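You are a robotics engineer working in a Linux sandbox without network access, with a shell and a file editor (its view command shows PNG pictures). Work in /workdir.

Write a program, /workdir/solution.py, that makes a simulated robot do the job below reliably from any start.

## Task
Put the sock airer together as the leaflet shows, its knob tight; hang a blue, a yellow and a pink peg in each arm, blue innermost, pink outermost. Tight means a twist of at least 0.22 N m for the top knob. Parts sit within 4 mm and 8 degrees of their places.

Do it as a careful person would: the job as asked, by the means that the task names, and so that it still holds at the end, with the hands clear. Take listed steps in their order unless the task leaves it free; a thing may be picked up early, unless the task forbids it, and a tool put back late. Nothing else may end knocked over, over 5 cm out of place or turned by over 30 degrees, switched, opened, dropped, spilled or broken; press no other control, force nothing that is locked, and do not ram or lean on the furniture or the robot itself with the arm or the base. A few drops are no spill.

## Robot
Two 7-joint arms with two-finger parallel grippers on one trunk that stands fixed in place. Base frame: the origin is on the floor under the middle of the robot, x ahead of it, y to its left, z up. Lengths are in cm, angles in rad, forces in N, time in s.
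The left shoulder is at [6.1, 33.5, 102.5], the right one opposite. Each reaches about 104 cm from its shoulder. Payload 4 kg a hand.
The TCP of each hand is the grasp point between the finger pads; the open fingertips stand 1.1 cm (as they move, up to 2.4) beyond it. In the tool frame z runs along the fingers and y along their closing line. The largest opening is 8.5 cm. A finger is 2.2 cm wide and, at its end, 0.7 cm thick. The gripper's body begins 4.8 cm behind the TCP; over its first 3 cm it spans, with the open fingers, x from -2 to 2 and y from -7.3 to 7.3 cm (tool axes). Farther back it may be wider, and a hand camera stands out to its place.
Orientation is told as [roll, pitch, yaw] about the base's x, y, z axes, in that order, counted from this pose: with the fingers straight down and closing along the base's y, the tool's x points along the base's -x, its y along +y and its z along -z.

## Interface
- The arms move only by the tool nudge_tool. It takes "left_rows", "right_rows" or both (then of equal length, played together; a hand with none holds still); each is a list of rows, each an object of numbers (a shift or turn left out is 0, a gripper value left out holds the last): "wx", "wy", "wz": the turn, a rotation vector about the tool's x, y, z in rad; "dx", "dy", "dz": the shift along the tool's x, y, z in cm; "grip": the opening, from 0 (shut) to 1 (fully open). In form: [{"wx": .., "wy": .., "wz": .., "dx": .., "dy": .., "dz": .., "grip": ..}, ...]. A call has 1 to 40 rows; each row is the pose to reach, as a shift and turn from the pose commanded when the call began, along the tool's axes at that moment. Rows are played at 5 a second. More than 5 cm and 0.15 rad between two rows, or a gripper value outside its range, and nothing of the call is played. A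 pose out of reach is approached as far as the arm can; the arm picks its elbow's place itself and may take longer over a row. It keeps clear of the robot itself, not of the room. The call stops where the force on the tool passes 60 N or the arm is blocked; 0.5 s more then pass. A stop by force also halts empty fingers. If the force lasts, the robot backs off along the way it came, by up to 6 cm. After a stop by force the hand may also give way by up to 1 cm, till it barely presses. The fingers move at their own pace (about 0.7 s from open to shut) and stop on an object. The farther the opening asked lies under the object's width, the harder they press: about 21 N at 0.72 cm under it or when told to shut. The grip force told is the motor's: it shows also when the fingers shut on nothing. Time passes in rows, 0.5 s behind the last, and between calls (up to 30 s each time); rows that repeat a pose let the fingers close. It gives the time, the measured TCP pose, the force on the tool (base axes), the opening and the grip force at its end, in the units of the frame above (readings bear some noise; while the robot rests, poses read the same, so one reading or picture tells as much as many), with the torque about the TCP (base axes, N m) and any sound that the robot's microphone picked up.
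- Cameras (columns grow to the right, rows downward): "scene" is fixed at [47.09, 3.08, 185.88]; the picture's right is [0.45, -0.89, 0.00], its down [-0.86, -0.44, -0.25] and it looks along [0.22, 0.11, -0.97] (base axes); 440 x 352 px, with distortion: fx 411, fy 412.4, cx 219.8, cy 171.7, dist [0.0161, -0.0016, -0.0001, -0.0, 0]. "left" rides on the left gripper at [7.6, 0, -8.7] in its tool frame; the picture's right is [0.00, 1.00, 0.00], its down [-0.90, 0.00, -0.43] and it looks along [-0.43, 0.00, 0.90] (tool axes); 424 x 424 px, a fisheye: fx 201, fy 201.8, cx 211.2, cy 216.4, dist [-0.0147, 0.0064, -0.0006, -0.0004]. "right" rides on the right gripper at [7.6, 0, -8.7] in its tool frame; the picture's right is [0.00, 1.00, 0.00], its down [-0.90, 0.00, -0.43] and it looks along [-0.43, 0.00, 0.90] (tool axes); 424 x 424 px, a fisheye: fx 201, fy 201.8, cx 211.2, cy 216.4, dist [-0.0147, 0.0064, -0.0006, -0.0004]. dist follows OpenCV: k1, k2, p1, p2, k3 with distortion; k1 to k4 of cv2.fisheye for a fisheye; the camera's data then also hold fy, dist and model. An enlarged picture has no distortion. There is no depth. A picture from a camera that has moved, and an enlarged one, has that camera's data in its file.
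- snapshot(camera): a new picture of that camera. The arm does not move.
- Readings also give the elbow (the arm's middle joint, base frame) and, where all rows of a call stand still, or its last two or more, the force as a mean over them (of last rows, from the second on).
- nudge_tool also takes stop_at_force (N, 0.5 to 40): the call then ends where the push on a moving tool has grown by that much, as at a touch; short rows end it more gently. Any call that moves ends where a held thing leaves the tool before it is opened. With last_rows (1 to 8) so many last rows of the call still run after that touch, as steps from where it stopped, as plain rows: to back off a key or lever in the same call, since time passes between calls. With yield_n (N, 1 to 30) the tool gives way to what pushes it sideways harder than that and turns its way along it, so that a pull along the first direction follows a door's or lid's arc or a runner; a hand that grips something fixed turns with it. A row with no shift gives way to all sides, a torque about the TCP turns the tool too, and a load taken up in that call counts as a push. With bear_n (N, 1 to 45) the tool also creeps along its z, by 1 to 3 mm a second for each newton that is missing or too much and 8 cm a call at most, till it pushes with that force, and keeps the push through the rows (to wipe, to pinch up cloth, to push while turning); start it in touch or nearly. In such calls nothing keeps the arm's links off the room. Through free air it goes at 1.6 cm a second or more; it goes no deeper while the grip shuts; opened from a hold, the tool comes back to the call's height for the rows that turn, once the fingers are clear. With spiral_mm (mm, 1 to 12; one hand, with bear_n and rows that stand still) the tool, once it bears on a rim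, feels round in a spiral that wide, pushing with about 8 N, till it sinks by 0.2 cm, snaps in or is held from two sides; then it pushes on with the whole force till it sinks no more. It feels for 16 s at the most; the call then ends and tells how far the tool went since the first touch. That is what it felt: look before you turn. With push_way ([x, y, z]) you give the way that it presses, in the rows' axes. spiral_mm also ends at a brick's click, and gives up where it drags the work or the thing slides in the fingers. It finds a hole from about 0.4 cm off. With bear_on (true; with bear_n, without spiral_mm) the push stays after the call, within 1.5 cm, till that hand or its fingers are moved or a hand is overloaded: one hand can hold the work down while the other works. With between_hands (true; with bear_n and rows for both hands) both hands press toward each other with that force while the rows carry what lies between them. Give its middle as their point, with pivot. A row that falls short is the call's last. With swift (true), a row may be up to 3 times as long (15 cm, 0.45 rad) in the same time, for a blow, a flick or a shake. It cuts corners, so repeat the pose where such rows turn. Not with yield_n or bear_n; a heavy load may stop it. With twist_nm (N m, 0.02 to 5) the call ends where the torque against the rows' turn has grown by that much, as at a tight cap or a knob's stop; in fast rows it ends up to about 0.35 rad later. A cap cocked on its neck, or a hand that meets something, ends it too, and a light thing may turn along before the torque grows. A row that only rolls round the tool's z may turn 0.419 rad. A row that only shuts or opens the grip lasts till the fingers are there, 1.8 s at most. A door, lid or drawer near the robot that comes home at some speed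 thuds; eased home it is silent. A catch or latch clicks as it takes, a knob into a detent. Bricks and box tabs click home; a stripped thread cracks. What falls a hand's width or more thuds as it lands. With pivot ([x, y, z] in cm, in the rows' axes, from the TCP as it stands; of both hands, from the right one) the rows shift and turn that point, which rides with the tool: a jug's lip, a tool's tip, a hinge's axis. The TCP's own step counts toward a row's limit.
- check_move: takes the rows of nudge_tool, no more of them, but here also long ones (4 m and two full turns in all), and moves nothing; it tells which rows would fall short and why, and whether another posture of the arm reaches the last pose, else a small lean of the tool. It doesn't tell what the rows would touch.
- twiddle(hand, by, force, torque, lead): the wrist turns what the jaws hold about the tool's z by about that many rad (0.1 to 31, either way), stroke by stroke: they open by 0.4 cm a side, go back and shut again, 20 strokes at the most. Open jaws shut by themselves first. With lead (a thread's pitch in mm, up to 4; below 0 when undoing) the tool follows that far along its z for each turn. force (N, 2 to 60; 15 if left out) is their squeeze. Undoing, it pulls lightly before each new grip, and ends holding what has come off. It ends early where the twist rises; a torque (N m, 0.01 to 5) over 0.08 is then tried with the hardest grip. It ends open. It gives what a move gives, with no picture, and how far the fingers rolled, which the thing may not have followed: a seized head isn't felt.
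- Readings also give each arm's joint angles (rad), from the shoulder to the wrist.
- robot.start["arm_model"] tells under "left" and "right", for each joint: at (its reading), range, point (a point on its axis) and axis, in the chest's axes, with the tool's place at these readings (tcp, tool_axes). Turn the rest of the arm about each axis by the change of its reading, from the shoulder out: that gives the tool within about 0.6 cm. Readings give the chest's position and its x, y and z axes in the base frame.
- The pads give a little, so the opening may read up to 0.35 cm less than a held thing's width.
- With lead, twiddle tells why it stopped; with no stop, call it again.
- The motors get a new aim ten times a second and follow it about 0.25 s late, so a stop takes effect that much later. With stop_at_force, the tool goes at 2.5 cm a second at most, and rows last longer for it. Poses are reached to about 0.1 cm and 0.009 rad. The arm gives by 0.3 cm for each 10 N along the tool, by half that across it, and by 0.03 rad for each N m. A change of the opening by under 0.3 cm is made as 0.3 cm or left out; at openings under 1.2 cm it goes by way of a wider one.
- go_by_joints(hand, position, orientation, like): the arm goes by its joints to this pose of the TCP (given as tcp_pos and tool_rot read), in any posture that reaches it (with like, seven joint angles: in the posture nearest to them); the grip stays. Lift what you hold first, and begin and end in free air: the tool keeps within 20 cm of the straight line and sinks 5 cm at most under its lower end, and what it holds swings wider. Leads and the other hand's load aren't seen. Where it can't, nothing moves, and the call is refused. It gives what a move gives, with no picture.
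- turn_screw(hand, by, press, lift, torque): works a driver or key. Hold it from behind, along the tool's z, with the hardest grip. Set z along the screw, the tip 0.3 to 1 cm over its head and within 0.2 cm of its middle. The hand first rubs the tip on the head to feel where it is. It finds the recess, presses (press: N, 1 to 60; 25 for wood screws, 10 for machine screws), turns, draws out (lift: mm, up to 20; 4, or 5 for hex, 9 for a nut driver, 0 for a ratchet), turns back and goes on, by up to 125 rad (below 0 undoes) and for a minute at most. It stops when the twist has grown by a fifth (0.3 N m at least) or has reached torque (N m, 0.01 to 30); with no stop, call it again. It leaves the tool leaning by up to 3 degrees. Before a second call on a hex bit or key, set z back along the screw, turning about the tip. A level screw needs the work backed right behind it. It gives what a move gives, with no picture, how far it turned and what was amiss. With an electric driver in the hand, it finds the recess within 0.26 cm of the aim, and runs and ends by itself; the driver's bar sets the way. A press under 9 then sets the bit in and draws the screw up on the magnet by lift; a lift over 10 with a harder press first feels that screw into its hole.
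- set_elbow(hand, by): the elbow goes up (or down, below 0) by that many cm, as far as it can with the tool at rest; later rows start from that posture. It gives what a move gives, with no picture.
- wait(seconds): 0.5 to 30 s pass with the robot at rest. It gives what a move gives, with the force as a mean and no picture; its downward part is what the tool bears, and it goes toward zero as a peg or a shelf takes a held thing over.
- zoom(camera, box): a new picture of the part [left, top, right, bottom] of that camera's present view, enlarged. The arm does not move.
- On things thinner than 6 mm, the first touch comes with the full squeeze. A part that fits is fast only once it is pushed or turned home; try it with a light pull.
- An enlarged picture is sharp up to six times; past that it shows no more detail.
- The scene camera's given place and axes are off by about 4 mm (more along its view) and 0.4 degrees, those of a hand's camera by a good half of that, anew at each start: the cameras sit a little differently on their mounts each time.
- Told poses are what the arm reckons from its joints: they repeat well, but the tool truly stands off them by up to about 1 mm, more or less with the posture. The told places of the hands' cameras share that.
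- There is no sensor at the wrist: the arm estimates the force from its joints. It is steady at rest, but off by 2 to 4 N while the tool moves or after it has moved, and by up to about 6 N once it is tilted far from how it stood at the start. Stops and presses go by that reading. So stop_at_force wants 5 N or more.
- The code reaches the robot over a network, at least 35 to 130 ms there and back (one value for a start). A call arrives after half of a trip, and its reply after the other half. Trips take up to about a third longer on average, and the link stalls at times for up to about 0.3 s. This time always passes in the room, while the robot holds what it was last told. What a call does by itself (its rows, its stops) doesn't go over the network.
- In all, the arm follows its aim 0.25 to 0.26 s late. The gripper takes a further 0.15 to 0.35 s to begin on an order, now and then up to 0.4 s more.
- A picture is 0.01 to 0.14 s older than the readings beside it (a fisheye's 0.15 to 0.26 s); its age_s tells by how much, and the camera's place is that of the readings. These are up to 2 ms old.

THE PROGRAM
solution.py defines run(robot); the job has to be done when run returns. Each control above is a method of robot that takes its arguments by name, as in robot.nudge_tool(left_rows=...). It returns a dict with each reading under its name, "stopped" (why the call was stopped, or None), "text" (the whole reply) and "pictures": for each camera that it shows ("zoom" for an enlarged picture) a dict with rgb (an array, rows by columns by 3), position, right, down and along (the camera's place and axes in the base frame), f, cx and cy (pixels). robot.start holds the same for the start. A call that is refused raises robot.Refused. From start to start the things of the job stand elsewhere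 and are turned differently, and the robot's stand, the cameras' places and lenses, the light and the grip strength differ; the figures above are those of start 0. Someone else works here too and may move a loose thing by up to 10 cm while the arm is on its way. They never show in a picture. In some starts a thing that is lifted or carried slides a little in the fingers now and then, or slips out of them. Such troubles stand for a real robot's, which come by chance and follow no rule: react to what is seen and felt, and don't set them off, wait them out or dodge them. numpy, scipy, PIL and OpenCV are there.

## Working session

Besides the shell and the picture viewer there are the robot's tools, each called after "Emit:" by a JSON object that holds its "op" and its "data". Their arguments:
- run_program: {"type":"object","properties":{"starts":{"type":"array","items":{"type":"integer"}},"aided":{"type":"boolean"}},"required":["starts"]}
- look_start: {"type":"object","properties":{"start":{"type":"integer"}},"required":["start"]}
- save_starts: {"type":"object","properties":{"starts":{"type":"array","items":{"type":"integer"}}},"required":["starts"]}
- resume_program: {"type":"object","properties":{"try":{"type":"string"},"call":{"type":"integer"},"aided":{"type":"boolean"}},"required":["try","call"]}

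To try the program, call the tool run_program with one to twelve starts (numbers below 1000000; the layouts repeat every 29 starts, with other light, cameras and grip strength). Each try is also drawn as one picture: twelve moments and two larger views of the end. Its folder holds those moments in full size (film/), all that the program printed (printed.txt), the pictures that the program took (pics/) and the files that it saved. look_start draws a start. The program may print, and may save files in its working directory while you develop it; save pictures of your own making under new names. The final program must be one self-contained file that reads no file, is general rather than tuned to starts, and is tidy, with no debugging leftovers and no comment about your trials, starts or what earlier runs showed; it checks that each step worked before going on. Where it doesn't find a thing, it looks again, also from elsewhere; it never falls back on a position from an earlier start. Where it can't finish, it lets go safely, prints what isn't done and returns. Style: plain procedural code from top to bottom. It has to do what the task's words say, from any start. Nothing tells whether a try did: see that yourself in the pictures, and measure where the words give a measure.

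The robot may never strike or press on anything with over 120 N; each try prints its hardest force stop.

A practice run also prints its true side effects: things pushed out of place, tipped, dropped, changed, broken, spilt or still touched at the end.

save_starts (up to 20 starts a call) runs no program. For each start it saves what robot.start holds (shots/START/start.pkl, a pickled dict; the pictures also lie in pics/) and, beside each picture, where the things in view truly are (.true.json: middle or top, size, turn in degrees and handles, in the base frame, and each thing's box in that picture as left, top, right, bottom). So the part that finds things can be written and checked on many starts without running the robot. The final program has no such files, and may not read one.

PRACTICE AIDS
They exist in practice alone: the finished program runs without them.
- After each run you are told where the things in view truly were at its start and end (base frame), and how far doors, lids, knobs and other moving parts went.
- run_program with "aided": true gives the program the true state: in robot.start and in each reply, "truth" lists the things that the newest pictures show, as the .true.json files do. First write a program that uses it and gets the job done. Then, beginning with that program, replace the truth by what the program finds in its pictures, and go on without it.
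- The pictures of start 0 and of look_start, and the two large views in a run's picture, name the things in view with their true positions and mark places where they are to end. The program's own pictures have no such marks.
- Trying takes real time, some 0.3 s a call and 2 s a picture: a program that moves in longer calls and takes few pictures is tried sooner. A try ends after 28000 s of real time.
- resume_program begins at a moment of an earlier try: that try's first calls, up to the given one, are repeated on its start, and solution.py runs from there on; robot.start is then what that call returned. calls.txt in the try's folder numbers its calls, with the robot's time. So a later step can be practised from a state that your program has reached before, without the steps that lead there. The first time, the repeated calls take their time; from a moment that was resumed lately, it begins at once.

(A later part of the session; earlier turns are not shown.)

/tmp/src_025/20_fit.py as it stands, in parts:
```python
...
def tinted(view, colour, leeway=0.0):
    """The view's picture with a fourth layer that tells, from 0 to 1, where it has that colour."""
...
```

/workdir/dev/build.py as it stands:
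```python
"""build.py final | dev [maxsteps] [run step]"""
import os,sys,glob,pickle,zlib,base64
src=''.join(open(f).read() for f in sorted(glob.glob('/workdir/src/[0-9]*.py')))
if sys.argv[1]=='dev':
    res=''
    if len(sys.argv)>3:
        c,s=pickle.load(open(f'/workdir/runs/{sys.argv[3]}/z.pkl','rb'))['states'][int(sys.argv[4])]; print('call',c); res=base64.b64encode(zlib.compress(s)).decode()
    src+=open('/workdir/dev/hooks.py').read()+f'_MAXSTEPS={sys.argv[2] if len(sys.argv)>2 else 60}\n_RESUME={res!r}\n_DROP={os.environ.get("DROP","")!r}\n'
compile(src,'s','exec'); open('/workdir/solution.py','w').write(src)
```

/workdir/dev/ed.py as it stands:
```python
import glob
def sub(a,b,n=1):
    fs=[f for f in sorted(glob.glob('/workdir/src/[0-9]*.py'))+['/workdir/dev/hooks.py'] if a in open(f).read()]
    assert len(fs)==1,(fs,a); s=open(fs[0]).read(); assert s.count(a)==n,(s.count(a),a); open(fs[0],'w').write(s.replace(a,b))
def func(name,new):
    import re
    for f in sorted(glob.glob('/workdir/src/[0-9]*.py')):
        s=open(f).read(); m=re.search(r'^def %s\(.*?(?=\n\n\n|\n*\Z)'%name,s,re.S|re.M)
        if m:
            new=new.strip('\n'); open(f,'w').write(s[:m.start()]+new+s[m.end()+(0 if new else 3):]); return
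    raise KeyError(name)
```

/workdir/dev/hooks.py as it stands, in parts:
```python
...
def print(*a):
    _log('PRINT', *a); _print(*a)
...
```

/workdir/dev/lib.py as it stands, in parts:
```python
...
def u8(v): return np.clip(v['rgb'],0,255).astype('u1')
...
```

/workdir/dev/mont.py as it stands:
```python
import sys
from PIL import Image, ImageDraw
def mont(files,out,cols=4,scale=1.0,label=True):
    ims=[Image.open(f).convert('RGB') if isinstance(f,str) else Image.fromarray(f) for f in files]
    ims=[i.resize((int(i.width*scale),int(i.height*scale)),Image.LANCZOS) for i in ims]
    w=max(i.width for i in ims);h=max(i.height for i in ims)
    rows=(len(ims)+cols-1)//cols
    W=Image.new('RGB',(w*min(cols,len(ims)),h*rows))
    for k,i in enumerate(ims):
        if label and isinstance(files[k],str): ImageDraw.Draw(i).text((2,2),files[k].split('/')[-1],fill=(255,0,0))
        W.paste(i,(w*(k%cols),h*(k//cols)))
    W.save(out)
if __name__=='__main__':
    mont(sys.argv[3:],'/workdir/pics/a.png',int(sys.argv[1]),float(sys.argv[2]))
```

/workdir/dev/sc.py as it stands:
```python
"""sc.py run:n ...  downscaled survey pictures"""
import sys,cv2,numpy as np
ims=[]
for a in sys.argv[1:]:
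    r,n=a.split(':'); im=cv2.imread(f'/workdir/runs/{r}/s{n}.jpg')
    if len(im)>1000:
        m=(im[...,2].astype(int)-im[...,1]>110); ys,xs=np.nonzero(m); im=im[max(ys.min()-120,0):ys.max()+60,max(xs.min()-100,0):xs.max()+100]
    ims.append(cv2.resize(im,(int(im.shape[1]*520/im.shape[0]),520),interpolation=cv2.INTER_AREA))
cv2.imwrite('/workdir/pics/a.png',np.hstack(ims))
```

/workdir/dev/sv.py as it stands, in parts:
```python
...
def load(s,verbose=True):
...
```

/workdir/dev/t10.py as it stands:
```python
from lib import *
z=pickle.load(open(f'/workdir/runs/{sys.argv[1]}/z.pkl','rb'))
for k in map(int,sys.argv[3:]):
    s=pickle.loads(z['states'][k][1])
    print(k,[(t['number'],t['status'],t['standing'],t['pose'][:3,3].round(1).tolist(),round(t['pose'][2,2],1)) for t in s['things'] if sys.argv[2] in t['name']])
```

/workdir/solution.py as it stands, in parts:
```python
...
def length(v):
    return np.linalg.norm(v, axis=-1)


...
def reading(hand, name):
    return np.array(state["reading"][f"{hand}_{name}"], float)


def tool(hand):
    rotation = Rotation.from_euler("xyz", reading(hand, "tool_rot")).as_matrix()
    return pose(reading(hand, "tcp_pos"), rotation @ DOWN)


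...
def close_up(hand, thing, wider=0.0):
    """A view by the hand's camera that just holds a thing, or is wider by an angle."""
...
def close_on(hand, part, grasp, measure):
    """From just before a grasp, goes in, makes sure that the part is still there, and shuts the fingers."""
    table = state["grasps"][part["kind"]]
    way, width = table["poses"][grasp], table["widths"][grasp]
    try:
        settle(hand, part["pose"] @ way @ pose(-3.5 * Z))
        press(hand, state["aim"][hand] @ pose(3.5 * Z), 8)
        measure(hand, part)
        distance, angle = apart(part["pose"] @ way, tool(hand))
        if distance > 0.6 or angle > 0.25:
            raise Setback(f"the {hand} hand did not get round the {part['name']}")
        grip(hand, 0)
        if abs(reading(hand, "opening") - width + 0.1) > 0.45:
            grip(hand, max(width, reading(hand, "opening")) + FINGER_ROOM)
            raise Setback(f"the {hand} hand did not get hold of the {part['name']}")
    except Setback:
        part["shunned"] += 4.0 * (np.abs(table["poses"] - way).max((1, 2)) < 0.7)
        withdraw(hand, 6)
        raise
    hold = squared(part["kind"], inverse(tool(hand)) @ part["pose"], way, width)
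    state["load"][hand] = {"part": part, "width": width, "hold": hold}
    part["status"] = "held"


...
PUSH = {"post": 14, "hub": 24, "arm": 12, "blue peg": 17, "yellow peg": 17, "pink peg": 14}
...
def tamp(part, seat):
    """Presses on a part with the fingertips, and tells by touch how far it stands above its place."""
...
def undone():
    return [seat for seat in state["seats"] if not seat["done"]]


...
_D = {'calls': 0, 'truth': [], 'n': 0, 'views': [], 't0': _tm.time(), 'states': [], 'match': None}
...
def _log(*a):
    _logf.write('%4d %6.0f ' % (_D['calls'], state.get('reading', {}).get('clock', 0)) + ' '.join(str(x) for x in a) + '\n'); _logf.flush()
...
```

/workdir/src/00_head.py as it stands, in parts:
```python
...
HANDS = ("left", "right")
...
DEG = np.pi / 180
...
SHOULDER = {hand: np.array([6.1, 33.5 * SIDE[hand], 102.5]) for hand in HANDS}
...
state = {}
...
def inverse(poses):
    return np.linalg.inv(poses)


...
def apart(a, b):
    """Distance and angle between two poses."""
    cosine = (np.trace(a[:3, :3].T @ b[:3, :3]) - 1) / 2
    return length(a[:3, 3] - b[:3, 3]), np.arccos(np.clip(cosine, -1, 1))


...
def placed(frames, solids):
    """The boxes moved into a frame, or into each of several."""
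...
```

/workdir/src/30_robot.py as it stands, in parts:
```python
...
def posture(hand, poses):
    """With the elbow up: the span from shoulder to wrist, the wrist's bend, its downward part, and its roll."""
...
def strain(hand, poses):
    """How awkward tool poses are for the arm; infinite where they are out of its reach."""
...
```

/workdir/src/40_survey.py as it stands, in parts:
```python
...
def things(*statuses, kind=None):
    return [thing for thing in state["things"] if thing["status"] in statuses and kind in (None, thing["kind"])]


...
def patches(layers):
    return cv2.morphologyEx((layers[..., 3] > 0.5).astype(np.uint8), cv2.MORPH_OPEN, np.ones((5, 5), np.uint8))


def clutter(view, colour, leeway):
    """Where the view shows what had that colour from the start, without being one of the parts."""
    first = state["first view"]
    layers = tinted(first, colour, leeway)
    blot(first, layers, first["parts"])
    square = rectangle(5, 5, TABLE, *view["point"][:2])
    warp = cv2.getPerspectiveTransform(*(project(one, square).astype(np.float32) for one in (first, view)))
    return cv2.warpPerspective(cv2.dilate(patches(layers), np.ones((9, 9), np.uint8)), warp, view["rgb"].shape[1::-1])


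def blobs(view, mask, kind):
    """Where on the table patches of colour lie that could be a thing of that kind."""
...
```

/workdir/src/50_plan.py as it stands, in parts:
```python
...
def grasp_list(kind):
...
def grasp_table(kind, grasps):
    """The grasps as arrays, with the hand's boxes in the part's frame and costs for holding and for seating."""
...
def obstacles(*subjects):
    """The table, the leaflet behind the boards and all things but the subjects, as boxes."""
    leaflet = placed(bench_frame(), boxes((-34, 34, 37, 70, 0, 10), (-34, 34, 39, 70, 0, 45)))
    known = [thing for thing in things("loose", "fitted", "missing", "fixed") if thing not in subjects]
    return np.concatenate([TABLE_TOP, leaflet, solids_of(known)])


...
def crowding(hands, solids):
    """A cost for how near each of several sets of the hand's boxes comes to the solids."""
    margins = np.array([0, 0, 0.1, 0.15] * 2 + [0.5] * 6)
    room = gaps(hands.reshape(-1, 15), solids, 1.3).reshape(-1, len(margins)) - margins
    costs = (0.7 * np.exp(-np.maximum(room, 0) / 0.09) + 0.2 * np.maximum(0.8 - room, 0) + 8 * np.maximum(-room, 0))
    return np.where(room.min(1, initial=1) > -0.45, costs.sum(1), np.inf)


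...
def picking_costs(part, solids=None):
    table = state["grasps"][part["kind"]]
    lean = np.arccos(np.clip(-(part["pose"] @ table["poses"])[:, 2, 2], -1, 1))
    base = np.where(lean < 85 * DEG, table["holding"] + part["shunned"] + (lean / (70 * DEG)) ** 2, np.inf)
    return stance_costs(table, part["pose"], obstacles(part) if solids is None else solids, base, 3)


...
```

View /workdir/pics/a.png

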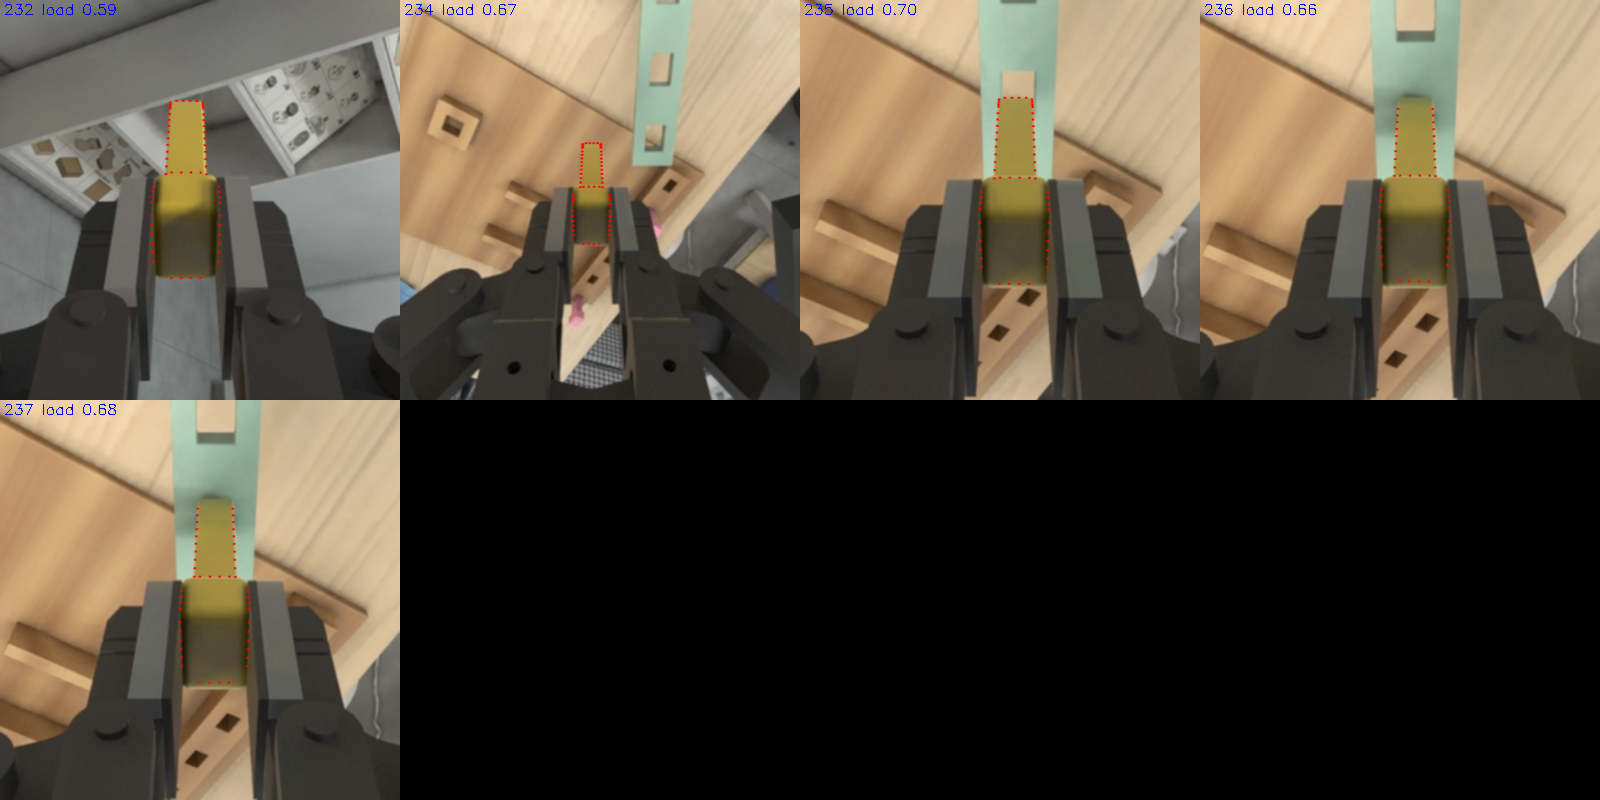

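```bash
cd /workdir; rm -rf runs/028*/pics; python - <<'E'
import sys; sys.path.insert(0,'dev')
from ed import *
sub('''    part["status"] = "held"
''','''    part.update(status="held", pose=tool(hand) @ hold)
''')
E
python dev/build.py dev 60 027_start25 37; cat >> solution.py <<'E'

def _tr(tag, hand, part):
    close_up(hand, part)
    _log(tag, [(u['name'][:6], np.round(u['centre'],2).tolist(), u['yaw'], u['tilt']) for u in _D['truth'] if length(np.array(u['centre'][:2])-(75.5,22))<3.5 and u['centre'][2]>85], reading(hand,'force'), reading(hand,'opening'))
def build():
    seat = next(s for s in undone() if s['part']); part = seat['part']; hand = 'left'
    for f in (20, 23, 26, 29):
        PUSH['yellow peg'] = f
        r = tamp(part, seat); _tr('f%d' % f, hand, part)
        if r < .2: break
E
```

```text
call 1718
```

Emit:
{"op": "resume_program", "data": {"try": "027_start25", "call": 1718, "aided": true}}

```text
start 25: the program ran to its end; ended at 2940 s after 53 calls; force stops 0; side effects: none; picture: runs/029_start25/film.png
truly, at the start (base frame, cm): airer foot middle [68.8, 15.5, 74.6], turned 45.0 degrees; square post middle [80.6, 44.1, 81.8], turned -89.0 degrees; square hub middle [80.8, -7.5, 74.0], turned -80.0 degrees; slotted arm middle [64.9, 36.2, 73.0], turned -81.0 degrees; slotted arm middle [70.8, 51.8, 74.7], turned -89.0 degrees; slotted arm middle [65.3, -16.7, 74.1], turned -63.0 degrees; slotted arm middle [73.1, -19.5, 74.5], turned 98.0 degrees; pink airer peg middle [57.8, 59.4, 75.9], turned -89.0 degrees; blue airer peg middle [57.8, 55.2, 75.9], turned -89.0 degrees; yellow airer peg middle [57.9, 51.0, 75.9], turned -89.0 degrees; yellow airer peg middle [57.9, 46.8, 75.9], turned -89.0 degrees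; pink airer peg middle [57.9, 42.6, 75.9], turned -89.0 degrees; blue airer peg middle [58.0, 38.4, 75.9], turned -89.0 degrees; yellow airer peg middle [58.1, -3.0, 75.9], turned -90.0 degrees; pink airer peg middle [58.1, -7.2, 75.9], turned -90.0 degrees; blue airer peg middle [58.1, -11.4, 75.9], turned -90.0 degrees
truly, at the end (base frame, cm): airer foot middle [68.8, 15.5, 74.6], turned 45.0 degrees; square post middle [68.8, 15.5, 83.1], turned -134.0 degrees; square hub middle [68.8, 15.5, 88.8], turned -45.0 degrees; slotted arm middle [74.6, 21.1, 89.3], turned 44.0 degrees; slotted arm middle [63.3, 21.3, 89.3], turned 133.0 degrees; slotted arm middle [74.5, 9.8, 89.3], turned -45.0 degrees; slotted arm middle [63.1, 9.9, 89.3], turned -135.0 degrees; pink airer peg middle [57.8, 59.4, 75.9], turned -89.0 degrees; blue airer peg middle [73.3, 19.8, 89.1], turned -135.0 degrees; yellow airer peg middle [64.3, 39.8, 73.5], turned -74.0 degrees; yellow airer peg middle [72.4, 24.4, 72.6], turned 77.0 degrees; pink airer peg middle [57.9, 42.6, 75.9], turned -89.0 degrees; blue airer peg middle [64.6, 20.0, 89.1], turned 133.0 degrees; yellow airer peg middle [75.8, 22.4, 89.3], turned 44.0 degrees; pink airer peg middle [59.0, -8.2, 75.9], turned -88.0 degrees; blue airer peg middle [81.3, 9.1, 72.6], turned -118.0 degrees
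Not done: yellow peg, yellow peg, yellow peg, yellow peg, pink peg, pink peg, pink peg, pink peg
```

```bash
cd /workdir; dev/lg 029_start25 0 999 220; rm -rf runs/029*/pics
```

```text
 11 2854 v1 host left q0.82 e12.5 arm#19 [74.54 21.03 89.31] y43.7 t0.3 ERR [-0.06 -0.07 0.01] y-0 t0
 16 2867 press None left [0.37 0.22 2.94] F [-1.2 -1.6 5.1] 
 17 2869 TAMP 0.64
 18 2869 f20 [('slotte', [74.6, 21.1, 89.3], 44.0, 0), ('blue a', [73.3, 19.8, 89.2], -135.0, 3), ('yellow', [75.8, 22.3, 89.9], 44.0, 5)] [0.7 -0.7 -0.1] 0.0
 22 2874 v2 host left q0.82 e12.0 arm#19 [74.53 21.07 89.31] y43.9 t0.3 ERR [-0.07 -0.03 0.01] y-0 t0
 27 2888 press None left [0.41 0.24 3.18] F [0.3 -2.2 4.6] 
 28 2890 TAMP 0.58
 29 2890 f23 [('slotte', [74.6, 21.1, 89.3], 44.0, 0), ('blue a', [73.3, 19.8, 89.2], -135.0, 3), ('yellow', [75.8, 22.3, 89.9], 44.0, 5)] [2.4 -1.3 -0.8] 0.0
 33 2894 v3 host left q0.82 e12.0 arm#19 [74.51 21.05 89.31] y43.8 t0.2 ERR [-0.09 -0.05 0.01] y-0 t0
 38 2908 press None left [0.46 0.25 3.34] F [-0.4 -1.5 5.] 
 39 2910 TAMP 0.44
 40 2910 f26 [('slotte', [74.6, 21.1, 89.3], 44.0, 0), ('blue a', [73.3, 19.8, 89.1], -135.0, 3), ('yellow', [75.8, 22.3, 89.8], 44.0, 5)] [1. 0.7 1.3] 0.0
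 44 2915 v4 host left q0.78 e10.9 arm#19 [74.5 21.03 89.31] y43.9 t0.3 ERR [-0.1 -0.07 0.01] y-0 t0
 48 2929 press None left [0.54 0.26 3.26] F [-0.4 -1.2 5.7] 
 49 2931 TAMP 0.06
 50 2931 f29 [('slotte', [74.6, 21.1, 89.3], 44.0, 0), ('blue a', [73.3, 19.8, 89.1], -135.0, 3), ('yellow', [75.8, 22.4, 89.3], 44.0, 5)] [1.3 -0.1 -0.2] 0.0
 53 2940 PRINT Not done: yellow peg, yellow peg, yellow peg, yellow peg, pink peg, pink peg, pink peg, pink peg
 53 2940 END real 144 cpu 7
```

```bash
cd /workdir; for k in peg arm hub post; do grep -h -A1 "seated.*$k#" runs/02[157]*/log.txt | grep rise | awk '{print $4}' | sort -n | awk -v k=$k '{a[NR]=$1} END{print k,NR,a[int(NR*.5)],a[int(NR*.8)],a[int(NR*.9)],a[int(NR*.95)],a[int(NR*.98)],a[NR-2],a[NR-1],a[NR]}'; done; grep -h "seated.*peg#" runs/02[157]*/log.txt | grep ERR | sed -E 's/ +/ /g; s/\[ /[/g; s/ \]/]/g' | python3 -c "
import sys,re
for l in sys.stdin:
    a=re.findall(r'\[(.*?)\]',l); z=float(a[0].split()[2]); e=float(a[1].split()[2])
    if z-e>89.25 or z>89.6: print(l.strip()[:140])
"
```

```text
peg 262 0.05 0.13 0.20 0.23 0.28 0.39 0.43 0.48
arm 112 0.00 0.00 0.00 0.00 0.00 0.01 0.06 0.10
hub 28 0.05 0.08 0.10 0.10 0.13 0.10 0.13 0.15
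post 28 0.16 0.19 0.22 0.22 0.35 0.22 0.35 0.37
761 1282 v189 seated right q0.60 e2.3 pink peg#13 [66.96 -33.28 89.47] y43.8 t0.3 ERR [0.06 0.02 0.17] y-0 t-2
717 1374 v196 seated left q0.74 e2.9 pink peg#16 [75.41 13.01 89.53] y1.0 t0.1 ERR [-0.09 -0.09 0.13] y0 t-3
1383 2281 v241 seated right q0.26 e-0.3 yellow peg#11 [62.95 22.52 89.94] y89.7 t0.1 ERR [0.15 -0.58 -0.16] y-1 t-8
2038 3200 v354 seated right q0.38 e0.4 pink peg#14 [63.94 -0.11 89.56] y-88.1 t0.9 ERR [-0.06 -0.21 0.16] y-1 t-1
781 1460 v162 seated right q0.75 e2.8 blue peg#6 [72.99 11.87 89.21] y0.3 t0.2 ERR [-0.01 -0.13 -0.19] y0 t-2
```

```bash
cd /workdir; dev/lg 027_start44 1700 1900 150 | grep -v "^.* route" | tail -24; cd dev; python t10.py 027_start44 board 0 24 30 36 38 40 42;  python t10.py 027_start44 pink 0 30 36 38 39 40 42; python - <<'E'
from lib import *
z=pickle.load(open('/workdir/runs/027_start44/z.pkl','rb'))
v=z['views'][-1]
print([(u['name'][:5],np.round(u['centre'],2).tolist(),u['yaw'],u['tilt']) for u in v['truth'] if 'pink' in u['name']])
E
cd ..; python dev/sc.py 027_start44:312
```

```text
1764 3091 PRINT Trying again: the pink peg is not where it was.
1792 3101 survey s306 scene cpu 20 missing []
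1792 3101 STEP 39 pink peg 3 real 4641 cpu 897
1792 3101 way pink peg left cost 2.1 g4 at [-0.98 0. 1.32] z [0.5 0. -0.87] y [0. 1. 0.] hold 0.4
1795 3136 v307 loose left q0.29 e-0.6 pink peg#14 [63.57 -10.16 75.86] y-92.6 t0.2
1795 3136 PRINT Trying again: the pink peg is not where it was.
1825 3149 survey s308 scene cpu 17 missing []
1825 3149 STEP 40 pink peg 3 real 4701 cpu 917
1825 3149 way pink peg left cost 2.0 g4 at [-0.98 0. 1.32] z [0.5 0. -0.87] y [0. 1. 0.] hold 0.4
1830 3183 v309 loose left q0.29 e-0.5 pink peg#14 [63.57 -10.36 75.86] y-92.6 t0.2
1830 3183 PRINT Trying again: the pink peg is not where it was.
1858 3193 survey s310 scene cpu 20 missing []
1858 3193 STEP 41 pink peg 3 real 4763 cpu 941
1858 3193 way pink peg left cost 2.1 g4 at [-0.98 0. 1.32] z [0.5 0. -0.87] y [0. 1. 0.] hold 0.4
1861 3229 v311 loose left q0.30 e-0.5 pink peg#14 [63.57 -10.18 75.86] y-92.7 t0.2
1861 3229 PRINT Trying again: the pink peg is not where it was.
1891 3241 survey s312 scene cpu 23 missing []
1891 3241 STEP 42 pink peg 3 real 4831 cpu 967
1891 3241 way pink peg left cost 2.0 g4 at [-0.98 0. 1.32] z [0.5 0. -0.87] y [0. 1. 0.] hold 0.4
1896 3281 v313 loose left q0.30 e-0.5 pink peg#14 [63.58 -10.35 75.86] y-92.5 t0.2
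1896 3281 PRINT Trying again: the pink peg is not where it was.
1896 3281 PRINT GIVEUP pink peg
1898 3291 PRINT The sock airer is complete.
1898 3291 END real 4860 cpu 970
0 [(0, 'loose', False, [64.0, -8.2, 72.9], np.float64(1.0)), (1, 'loose', False, [63.1, 53.3, 72.9], np.float64(1.0))]
24 [(0, 'loose', False, [64.1, -8.1, 72.9], np.float64(1.0)), (1, 'loose', False, [63.1, 53.3, 72.9], np.float64(1.0))]
30 [(0, 'loose', False, [64.1, -8.1, 72.9], np.float64(1.0)), (1, 'loose', False, [63.1, 53.3, 72.9], np.float64(1.0))]
36 [(0, 'loose', False, [64.1, -8.1, 72.9], np.float64(1.0)), (1, 'loose', False, [63.1, 53.3, 72.9], np.float64(1.0))]
38 [(0, 'loose', False, [64.1, -8.1, 72.9], np.float64(1.0)), (1, 'loose', False, [63.1, 53.3, 72.9], np.float64(1.0))]
40 [(0, 'loose', False, [64.1, -8.1, 72.9], np.float64(1.0)), (1, 'loose', False, [63.1, 53.3, 72.9], np.float64(1.0))]
42 [(0, 'loose', False, [64.1, -8.1, 72.9], np.float64(1.0)), (1, 'loose', False, [63.1, 53.3, 72.9], np.float64(1.0))]
0 [(13, 'loose', True, [62.6, 47.0, 78.9], np.float64(1.0)), (14, 'loose', True, [64.0, -10.2, 78.9], np.float64(1.0)), (15, 'loose', True, [64.3, -1.9, 78.9], np.float64(1.0)), (16, 'loose', True, [64.0, 63.7, 78.9], np.float64(1.0))]
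30 [(13, 'loose', True, [62.6, 47.0, 78.9], np.float64(1.0)), (14, 'loose', True, [63.6, -10.2, 78.9], np.float64(1.0)), (15, 'loose', True, [64.4, -1.8, 78.9], np.float64(1.0)), (16, 'loose', True, [64.0, 63.8, 78.9], np.float64(1.0))]
36 [(13, 'loose', False, [72.0, 33.3, 73.1], np.float64(0.1)), (14, 'loose', True, [63.6, -10.2, 78.9], np.float64(1.0)), (15, 'loose', True, [64.4, -1.8, 78.9], np.float64(1.0)), (16, 'loose', True, [64.0, 63.8, 78.9], np.float64(1.0))]
38 [(13, 'loose', False, [72.0, 33.3, 73.1], np.float64(0.1)), (14, 'loose', True, [63.6, -10.2, 78.9], np.float64(1.0)), (15, 'loose', True, [64.4, -1.8, 78.9], np.float64(1.0)), (16, 'fitted', False, [53.6, 19.9, 92.1], np.float64(1.0))]
39 [(13, 'loose', False, [72.0, 33.3, 73.1], np.float64(0.1)), (14, 'loose', True, [63.6, -10.2, 78.9], np.float64(1.0)), (15, 'loose', True, [64.4, -1.8, 78.9], np.float64(1.0)), (16, 'fitted', False, [53.5, 19.8, 92.1], np.float64(1.0))]
40 [(13, 'loose', False, [72.0, 33.3, 73.1], np.float64(0.1)), (14, 'loose', True, [63.6, -10.4, 78.9], np.float64(1.0)), (15, 'loose', True, [64.4, -1.8, 78.9], np.float64(1.0)), (16, 'fitted', False, [53.5, 19.8, 92.1], np.float64(1.0))]
42 [(13, 'loose', False, [72.0, 33.3, 73.1], np.float64(0.1)), (14, 'loose', True, [63.6, -10.4, 78.9], np.float64(1.0)), (15, 'loose', True, [64.4, -1.8, 78.9], np.float64(1.0)), (16, 'fitted', False, [53.5, 19.8, 92.1], np.float64(1.0))]
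[('pink ', [53.5, 19.8, 89.0], -169.0, 1), ('pink ', [72.2, 36.3, 72.9], -95.0, 85), ('pink ', [64.3, -1.9, 75.9], -93.0, 0)]
```

View /workdir/pics/a.png

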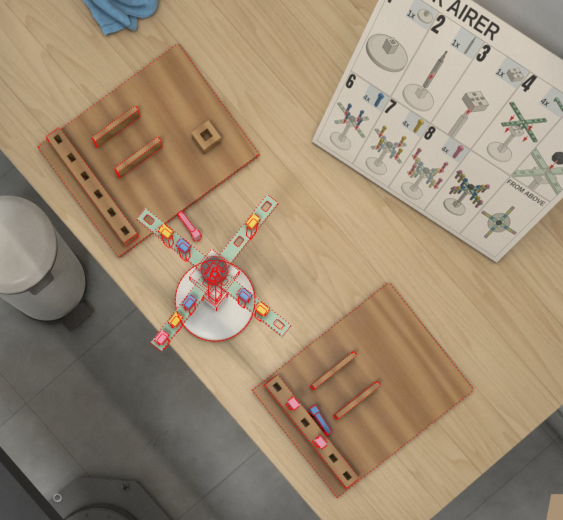

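```bash
cd /workdir; cat dev/t15.py dev/v.py; dev/lg 027_start80 800 1022 130 | grep -v " route" | tail -32; cd dev; python t10.py 027_start80 blue 20 21 22 23 24
```

```text
"""thorough refit of poor 'loose' views"""
from v import *
CEN={'arm': (0, 0, -1), 'peg': (0, 0, -3), 'post': (0, 0, 8.95), 'foot': (0, 0, 2.6)}
ims=[]
for run in sys.argv[2:]:
    z=pickle.load(open(f'/workdir/runs/{run}/z.pkl','rb')); state.update(pickle.loads(z['states'][-1][1]))
    for r in z['views']:
        k=r['kind']
        if r['tag']!='loose' or k in('foot','arm') or (k in HOLDERS and r['guesses'][0][2,2]>.99) or r['match'][1]>float(sys.argv[1]): continue
        v=dec(r); t=dict(kind=k,colour=r['colour'],status='loose'); t0=time.time()
        m=lying_near(k,apply(r['guesses'][0],SHAPES[k]['middle']),v,layers_for(t,v),2.5); c=apply(m.pose,CEN.get(k,(0,0,0)))
        U=[u for u in r['truth'] if k in u['name'] and (k!='peg' or r['colour'] in u['name'])]; u=min(U,key=lambda u:length(u['centre']-c)) if U else None
        print(run[4:],r['n'],k,'%.2f>%.2f'%(r['match'][1],m.share),'%.0fs'%(time.time()-t0),(c-u['centre']).round(1) if u else '','t%.0f/%.0f'%(np.arccos(m.pose[2,2].clip(-1,1))/DEG,u['tilt'] if u else -1))
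        ims.append(pic(r,.5,m.pose))
mont(ims,'/workdir/pics/a.png',8,1)
from lib import *
def views(run):
    out={}
    for r in pickle.load(open(f'/workdir/runs/{run}/z.pkl','rb'))['views']: out[r['n']]=r
    return out
def dec(r):
    v=dict(r['view']); v['rgb']=cv2.imdecode(v['jpg'],1).astype('f4')/.9; return v
def pic(r,s=1,W=None):
    v=dec(r); im=draw(v,[(SHAPES[r['model']],r['match'][2] if W is None else W)],s); cv2.putText(im,'%d %s %.2f'%(r['n'],r['tag'],r['match'][1]),(3,14),0,.5,(0,0,255),1); return im
if __name__=='__main__':
    s=float(sys.argv[1]); ims=[]
    for a in sys.argv[2:]:
        if 'start' in a: V=views(a)
        else: ims.append(pic(V[int(a)],s))
    mont(ims,'/workdir/pics/a.png',int(1700/400/s),1)
 866 1522 rise 0.05
 866 1522 STEP 20 blue peg 1 real 2381 cpu 430
 866 1522 way blue peg left cost 18.5 HANDOVER g912 at [-1.67 -0.78 -2.62] z [0.79 0.55 -0.26] y [0. 0.43 0.9] hold 5.4
 871 1533 v162 loose left q0.30 e-0.1 blue peg#7 [84.52 65.49 72.93] y-73.3 t86.3
 871 1533 PRINT Trying again: the blue peg is not where it was.
 899 1542 survey s163 scene cpu 16 missing []
 899 1542 STEP 21 blue peg 1 real 2438 cpu 452
 899 1542 way blue peg left cost 18.5 HANDOVER g912 at [-1.67 -0.78 -2.62] z [0.79 0.55 -0.26] y [0. 0.43 0.9] hold 5.4
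 903 1570 v164 loose left q0.34 e0.2 blue peg#7 [84.12 65.47 72.99] y-131.0 t86.8
 903 1570 way blue peg left cost 18.6 HANDOVER g912 at [-1.67 -0.78 -2.62] z [0.79 0.55 -0.26] y [0. 0.43 0.9] hold 5.4
 907 1578 v165 loose left q0.38 e0.5 blue peg#7 [84.04 65.5 73.1] y-156.2 t88.9
 911 1588 press None left [0.03 -0.02 0.] F [-1.5 0.6 -1.1] 
 913 1588 v166 loose left q0.23 e-1.0 blue peg#7 [84.04 65.5 73.1] y-156.2 t88.9
 914 1593 PRINT Trying again: the blue peg is not where it was.
 944 1603 survey s167 scene cpu 16 missing []
 944 1603 STEP 22 blue peg 1 real 2633 cpu 484
 944 1603 way blue peg left cost 20.1 HANDOVER g913 at [-1.67 -0.78 -2.62] z [0.79 0.55 -0.26] y [-0. -0.43 -0.9] hold 5.4
 951 1635 v168 loose left q0.27 e-1.3 blue peg#7 [84.51 65.45 72.93] y-73.4 t86.3
 951 1635 PRINT Trying again: the blue peg is not where it was.
 980 1647 survey s169 scene cpu 15 missing []
 980 1647 STEP 23 blue peg 1 real 2699 cpu 506
 980 1647 way blue peg left cost 18.6 HANDOVER g556 at [-0.78 1.67 -2.62] z [0.55 -0.79 -0.26] y [0.43 0. 0.9] hold 5.4
 984 1674 v170 loose left q0.35 e0.2 blue peg#7 [84.67 64.99 72.68] y18.5 t86.3
 984 1674 PRINT Trying again: the blue peg is not where it was.
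1014 1686 survey s171 scene cpu 14 missing []
1014 1686 STEP 24 blue peg 1 real 2764 cpu 526
1014 1686 way blue peg left cost 18.6 HANDOVER g556 at [-0.78 1.67 -2.62] z [0.55 -0.79 -0.26] y [0.43 0. 0.9] hold 5.4
1020 1714 v172 loose left q0.32 e0.1 blue peg#7 [84.74 65.51 72.68] y17.4 t86.3
1020 1714 PRINT Trying again: the blue peg is not where it was.
1020 1714 PRINT GIVEUP blue peg
1020 1714 STEP 25 yellow peg 4 real 2789 cpu 531
1020 1714 way yellow peg left cost 0.8 g8 at [0. 0. 1.26] z [0. 0. -1.] y [0. 1. 0.] hold 0.2
20 [(5, 'fitted', False, [69.4, 13.5, 92.1], np.float64(1.0)), (6, 'fitted', False, [57.1, 12.7, 92.1], np.float64(1.0)), (7, 'loose', False, [85.4, 62.6, 73.1], np.float64(0.1)), (8, 'fitted', False, [62.8, 19.2, 92.1], np.float64(1.0))]
21 [(5, 'fitted', False, [69.4, 13.3, 92.1], np.float64(1.0)), (6, 'fitted', False, [57.1, 12.7, 92.1], np.float64(1.0)), (7, 'loose', False, [85.4, 62.6, 73.1], np.float64(0.1)), (8, 'fitted', False, [62.9, 19.2, 92.1], np.float64(1.0))]
22 [(5, 'fitted', False, [69.4, 13.3, 92.1], np.float64(1.0)), (6, 'fitted', False, [57.1, 12.7, 92.1], np.float64(1.0)), (7, 'loose', False, [85.4, 62.6, 73.1], np.float64(0.1)), (8, 'fitted', False, [62.9, 19.2, 92.1], np.float64(1.0))]
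23 [(5, 'fitted', False, [69.4, 13.3, 92.1], np.float64(1.0)), (6, 'fitted', False, [57.1, 12.7, 92.1], np.float64(1.0)), (7, 'loose', False, [85.6, 62.1, 72.9], np.float64(0.1)), (8, 'fitted', False, [62.9, 19.2, 92.1], np.float64(1.0))]
24 [(5, 'fitted', False, [69.4, 13.3, 92.1], np.float64(1.0)), (6, 'fitted', False, [57.1, 12.7, 92.1], np.float64(1.0)), (7, 'loose', False, [85.6, 62.7, 72.9], np.float64(0.1)), (8, 'fitted', False, [62.9, 19.2, 92.1], np.float64(1.0))]
```

```bash
cd /workdir; grep -E "DROP blue|survey" runs/027_start80/log.txt | sed -n '8,18p' | cut -c1-100; cat dev/sc.py; cd dev;  python t10.py 027_start80 blue 14 15 16 17 18 19 | cut -c1-300 | sed 's/np.float64//g'; cd ..; python dev/sc.py 027_start80:132 027_start80:171
```

```text
 473    754 survey s85 scene cpu 17 missing []
 623   1194 DROP blue peg bench [-20.73  10.74  26.99]
 651   1201 survey s118 scene cpu 15 missing []
 692   1286 DROP blue peg bench [-21.17   5.48  10.83]
 720   1293 survey s132 scene cpu 15 missing []
 767   1386 DROP blue peg bench [-0.27 11.45 26.54]
 795   1394 survey s147 scene cpu 19 missing []
 809   1444 DROP blue peg bench [13.96  8.13 23.93]
 837   1451 survey s151 scene cpu 24 missing []
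 899   1542 survey s163 scene cpu 16 missing []
 944   1603 survey s167 scene cpu 16 missing []
"""sc.py run:n ...  downscaled survey pictures"""
import sys,cv2,numpy as np
ims=[]
for a in sys.argv[1:]:
    r,n=a.split(':'); im=cv2.imread(f'/workdir/runs/{r}/s{n}.jpg')
    if len(im)>1000:
        m=(im[...,2].astype(int)-im[...,1]>110); ys,xs=np.nonzero(m); im=im[max(ys.min()-120,0):ys.max()+60,max(xs.min()-100,0):xs.max()+100]
    ims.append(cv2.resize(im,(int(im.shape[1]*520/im.shape[0]),520),interpolation=cv2.INTER_AREA))
cv2.imwrite('/workdir/pics/a.png',np.hstack(ims))
14 [(5, 'loose', True, [58.3, -24.5, 78.9], (1.0)), (6, 'loose', False, [67.1, 34.3, 78.9], (1.0)), (7, 'loose', True, [57.7, -16.1, 78.9], (1.0)), (8, 'loose', True, [59.6, 33.7, 78.9], (1.0))]
15 [(5, 'loose', True, [58.3, -24.5, 78.9], (1.0)), (6, 'fitted', False, [57.0, 12.8, 92.1], (1.0)), (7, 'loose', True, [57.7, -16.1, 78.9], (1.0)), (8, 'loose', True, [59.6, 33.7, 78.9], (1.0))]
16 [(5, 'loose', True, [58.3, -24.5, 78.9], (1.0)), (6, 'fitted', False, [57.1, 12.7, 92.1], (1.0)), (7, 'loose', True, [57.7, -16.1, 78.9], (1.0)), (8, 'loose', False, [63.8, 34.0, 78.0], (1.0))]
17 [(5, 'loose', True, [58.3, -24.5, 78.9], (1.0)), (6, 'fitted', False, [57.1, 12.7, 92.1], (1.0)), (7, 'loose', True, [57.7, -16.1, 78.9], (1.0)), (8, 'fitted', False, [62.8, 19.2, 92.1], (1.0))]
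18 [(5, 'loose', True, [58.3, -24.5, 78.9], (1.0)), (6, 'fitted', False, [57.1, 12.7, 92.1], (1.0)), (7, 'loose', False, [85.4, 62.6, 73.1], (0.1)), (8, 'fitted', False, [62.9, 19.2, 92.1], (1.0))]
19 [(5, 'loose', False, [71.8, 14.0, 96.7], (1.0)), (6, 'fitted', False, [57.1, 12.7, 92.1], (1.0)), (7, 'loose', False, [85.4, 62.6, 73.1], (0.1)), (8, 'fitted', False, [62.8, 19.2, 92.1], (1.0))]
```

View /workdir/pics/a.png

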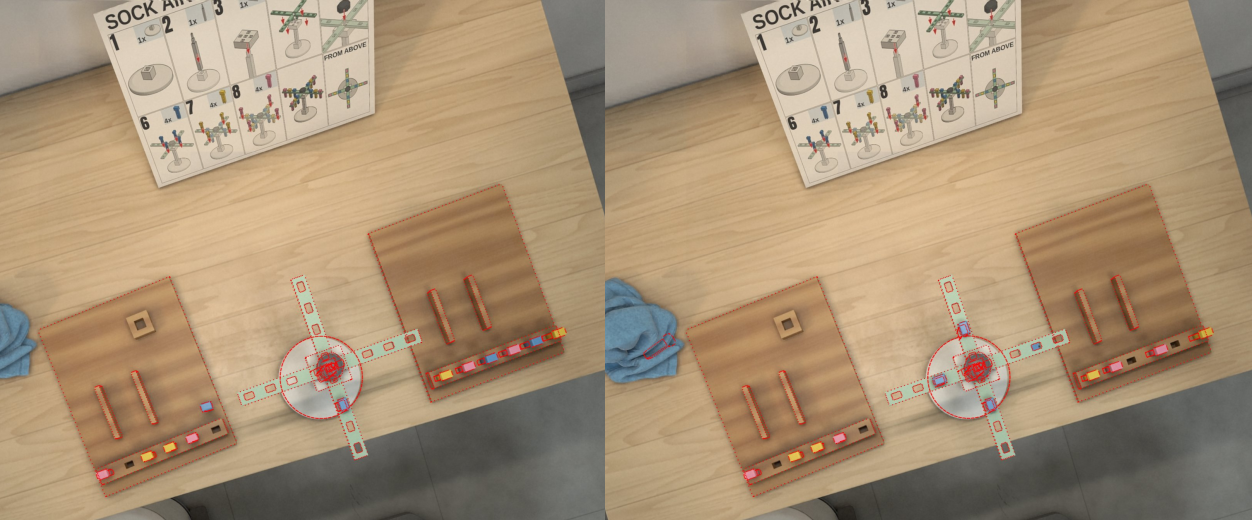

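```bash
cd /workdir/dev; export OMP_NUM_THREADS=1; python - <<'E'
from lib import *
z=pickle.load(open('/workdir/runs/027_start80/z.pkl','rb')); state.update(pickle.loads(z['states'][18][1]))
f=pickle.load(open('/workdir/runs/027_start80/first.pkl','rb')); f.pop('chroma'); f['rgb']=f['rgb'].astype('f4'); state['first view']=f
c=clutter(f,'blue',0)
im=cv2.imread('/workdir/runs/027_start80/s147.jpg')[...,::-1]; v=dict(f,rgb=(255*(im/255.)**1.25).astype('f4')); v.pop('chroma')
p=patches(tinted(v,'blue'))
print(blobs(v,(1-c)*p,'peg'))
a=u8(f); b=np.dstack([c*255,p*255,p*0])
mont([cv2.resize(x,(520,520),interpolation=cv2.INTER_AREA) for x in (a,im.copy(),b)],'/workdir/pics/a.png',3,1)
E
```

```text
[(array([ 58.364, -26.52 ,  73.9  ]), np.float64(3.425276053439323)), (array([86.946, 61.359, 73.9  ]), np.float64(3.3508254624424407))]
```

View /workdir/pics/a.png

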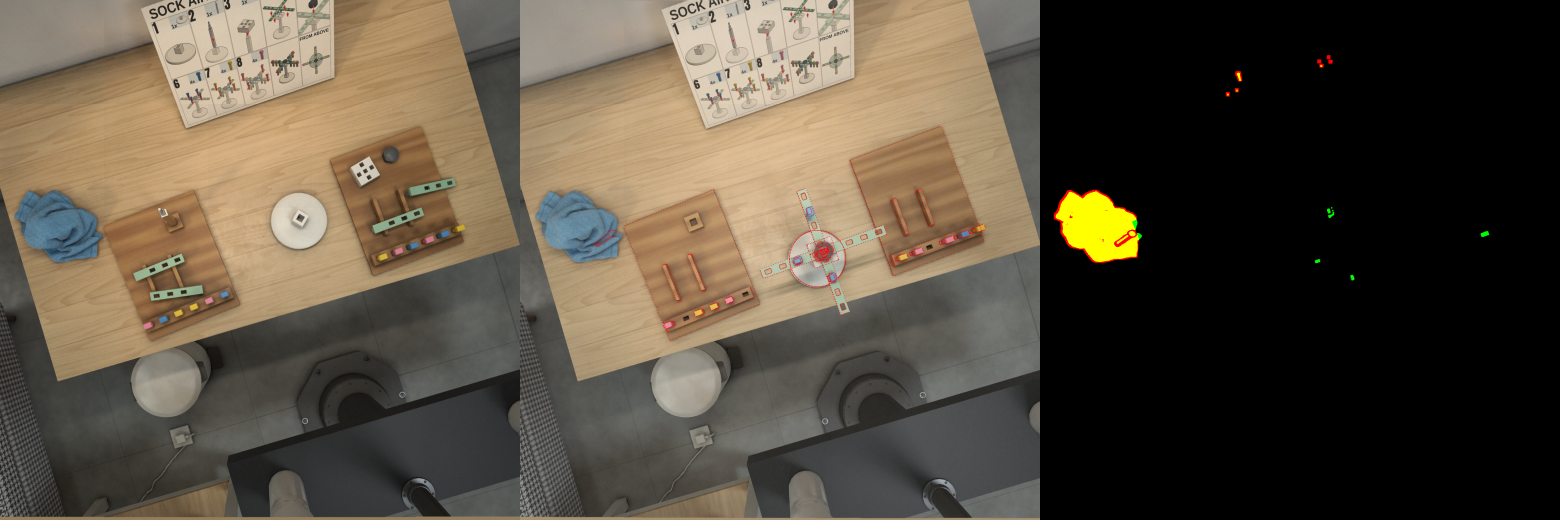

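```bash
cd /workdir/dev; export OMP_NUM_THREADS=1; cat > t16.py <<'E'
from lib import *
G={kind: grasp_table(kind, grasp_list(kind)) for kind in ['peg']}
for a in sys.argv[1:]:
    r,k=a.split(':')
    z=pickle.load(open(f'/workdir/runs/{r}/z.pkl','rb'))
    state.update(pickle.loads(z['states'][int(k)][1])); state["grasps"]=G; T=G['peg']; state.setdefault('failed',[])
    for p in things('loose',kind='peg'):
        if p['standing']: continue
        b=min(things('loose',kind='board'),key=lambda b:apart(b['pose'],p['pose'])[0]); W=inverse(b['pose'])@p['pose']
        P=p['pose']@T['poses']; lean=np.arccos(-P[:,2,2].clip(-1,1))
        print(a,p['name'],p['pose'][:3,3].round(1),'board',W[:3,3].round(1),'axis',W[:3,2].round(2),'x',W[:3,0].round(2),'best',picking_costs(p).min(1).round(1))
        cr=crowding(T['hands'],placed(inverse(p['pose']),obstacles(p))); ok=np.isfinite(cr+T['holding'])&(lean<85*DEG)
        cr2=crowding(T['hands'],placed(inverse(p['pose']),np.delete(obstacles(p),[1,2],0))); ok2=np.isfinite(cr2+T['holding'])&(lean<85*DEG)
        for h in HANDS:
            s=strain(h,P); sp=posture(h,P)
            print('  ',h,'dist %.0f'%length((p['pose'][:3,3]-SHOULDER[h])[:2]),'free',ok.sum(),ok2.sum(),'reach',(np.isfinite(s)&(lean<85*DEG)).sum(),'both',(ok&np.isfinite(s)).sum(),(ok2&np.isfinite(s)).sum(),'min span of free %.1f'%sp[0][ok2].min(initial=999))
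E
python t16.py 027_start25:28 027_start26:38 027_start44:24 027_start86:32 027_start80:36
```

```text
027_start25:28 blue peg [78.6 10.6 72.9] board [-24.4  20.3  -0. ] axis [-0.5  -0.87  0.07] x [ 0.87 -0.5   0.  ] best [inf inf]
   left dist 76 free 13 94 reach 134 both 0 0 min span of free 81.5
   right dist 85 free 13 94 reach 112 both 0 0 min span of free 71.8
027_start26:38 blue peg [80.5 57.3 72.9] board [-12.1  34.4  -0.2] axis [-0.49 -0.87  0.07] x [ 0.87 -0.49  0.  ] best [inf inf]
   left dist 78 free 0 250 reach 101 both 0 21 min span of free 61.6
   right dist 117 free 0 250 reach 0 both 0 0 min span of free 97.2
027_start26:38 blue peg [62.6 71.4 72.9] board [24.  34.  -0.1] axis [ 0.17 -0.98  0.07] x [0.99 0.17 0.  ] best [inf inf]
   left dist 68 free 0 182 reach 222 both 0 28 min span of free 50.6
   right dist 119 free 0 182 reach 0 both 0 0 min span of free 107.5
027_start26:38 yellow peg [73.2 68.2 72.9] board [-25.1  36.9  -0.2] axis [0.11 0.99 0.06] x [-0.99  0.12 -0.  ] best [inf inf]
   left dist 76 free 0 199 reach 227 both 0 36 min span of free 60.9
   right dist 122 free 0 199 reach 0 both 0 0 min span of free 107.3
027_start44:24 blue peg [67.3 -4.8 73.1] board [-3.5  3.1  0.2] axis [-0.99  0.08  0.06] x [-0.06  0.   -1.  ] best [inf inf]
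   left dist 72 free 0 0 reach 228 both 0 0 min span of free 999.0
   right dist 68 free 0 0 reach 339 both 0 0 min span of free 999.0
027_start86:32 yellow peg [72.2 -4.5 72.9] board [-13.6   8.2   0. ] axis [0.95 0.31 0.06] x [-0.31  0.95 -0.  ] best [12.6  6.6]
   left dist 76 free 60 63 reach 255 both 3 3 min span of free 57.8
   right dist 72 free 60 63 reach 223 both 12 12 min span of free 50.6
027_start80:36 yellow peg [66.4 23.3 72.9] board [21.5  5.7 -0. ] axis [-0.1   0.99  0.06] x [-1.  -0.1  0. ] best [5.5 5. ]
   left dist 61 free 55 58 reach 394 both 25 25 min span of free 31.3
   right dist 83 free 55 58 reach 172 both 21 21 min span of free 60.7
```

```bash
cd /workdir/dev; export OMP_NUM_THREADS=1; python t10.py 027_start44 blue 17 18 19 20 21 22 24 | sed 's/np.float64//g' | grep -o "([0-9], 'loose', False[^)]*)"; python - <<'E'
from lib import *
z=pickle.load(open('/workdir/runs/027_start44/z.pkl','rb'))
print([(np.round(u['centre'],2).tolist(),u['yaw'],u['tilt'],u['size']) for u in z['views'][-1]['truth'] if 'blue' in u['name']])
E
cat t9.py; ls ../shots | wc -l; ls ../runs/02[57]*/first.pkl
```

```text
(5, 'loose', False, [78.0, 40.7, 73.8], (0.1)
(6, 'loose', False, [71.7, 45.1, 72.9], (0.1)
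(7, 'loose', False, [62.3, 8.6, 73.2], (-0.2)
(8, 'loose', False, [67.3, -4.8, 73.1], (0.1)
(5, 'loose', False, [78.0, 40.7, 73.8], (0.1)
(6, 'loose', False, [71.7, 45.1, 72.9], (0.1)
(8, 'loose', False, [67.3, -4.8, 73.1], (0.1)
(6, 'loose', False, [71.7, 45.1, 72.9], (0.1)
(8, 'loose', False, [67.3, -4.8, 73.1], (0.1)
(8, 'loose', False, [67.3, -4.8, 73.1], (0.1)
(8, 'loose', False, [67.3, -4.8, 73.1], (0.1)
(8, 'loose', False, [67.3, -4.8, 73.1], (0.1)
(8, 'loose', False, [67.3, -4.8, 73.1], (0.1)
[([65.4, 28.5, 89.1], -80.0, 2, [2.0, 1.4, 6.0]), ([67.6, 16.3, 89.1], 100.0, 1, [2.0, 1.4, 6.0]), ([60.4, 21.2, 89.1], -169.0, 1, [2.0, 1.4, 6.0])]
from lib import *
import lib
_ll=lib.locate_lying
def ll(kind,g,view,*a):
    m=_ll(kind,g,view,*a); OUT.append('%s(%d) %.2f/%.0f t%.0f z%.1f'%(kind,len(g),m.share,m.evidence,np.arccos(np.clip(m.pose[2,2],-1,1))/DEG,m.pose[2,3])); return m
lib.locate_lying=ll
ims=[]
for f in sys.argv[1:]:
    view,s=pickle.load(open(f,'rb')); state.update(pickle.loads(s)); view.pop('chroma'); view['rgb']=view['rgb'].astype('f4')
    OUT=[]; before=[t['name'] for t in things('missing')]; t0=time.time(); survey(view)
    print(f[8:],view['camera'],before,'->',[t['name'] for t in things('missing')],'%.0fs'%(time.time()-t0),'\n   ',' | '.join(OUT))
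40
../runs/027_start25/first.pkl
../runs/027_start26/first.pkl
../runs/027_start44/first.pkl
../runs/027_start79/first.pkl
../runs/027_start80/first.pkl
../runs/027_start86/first.pkl
```

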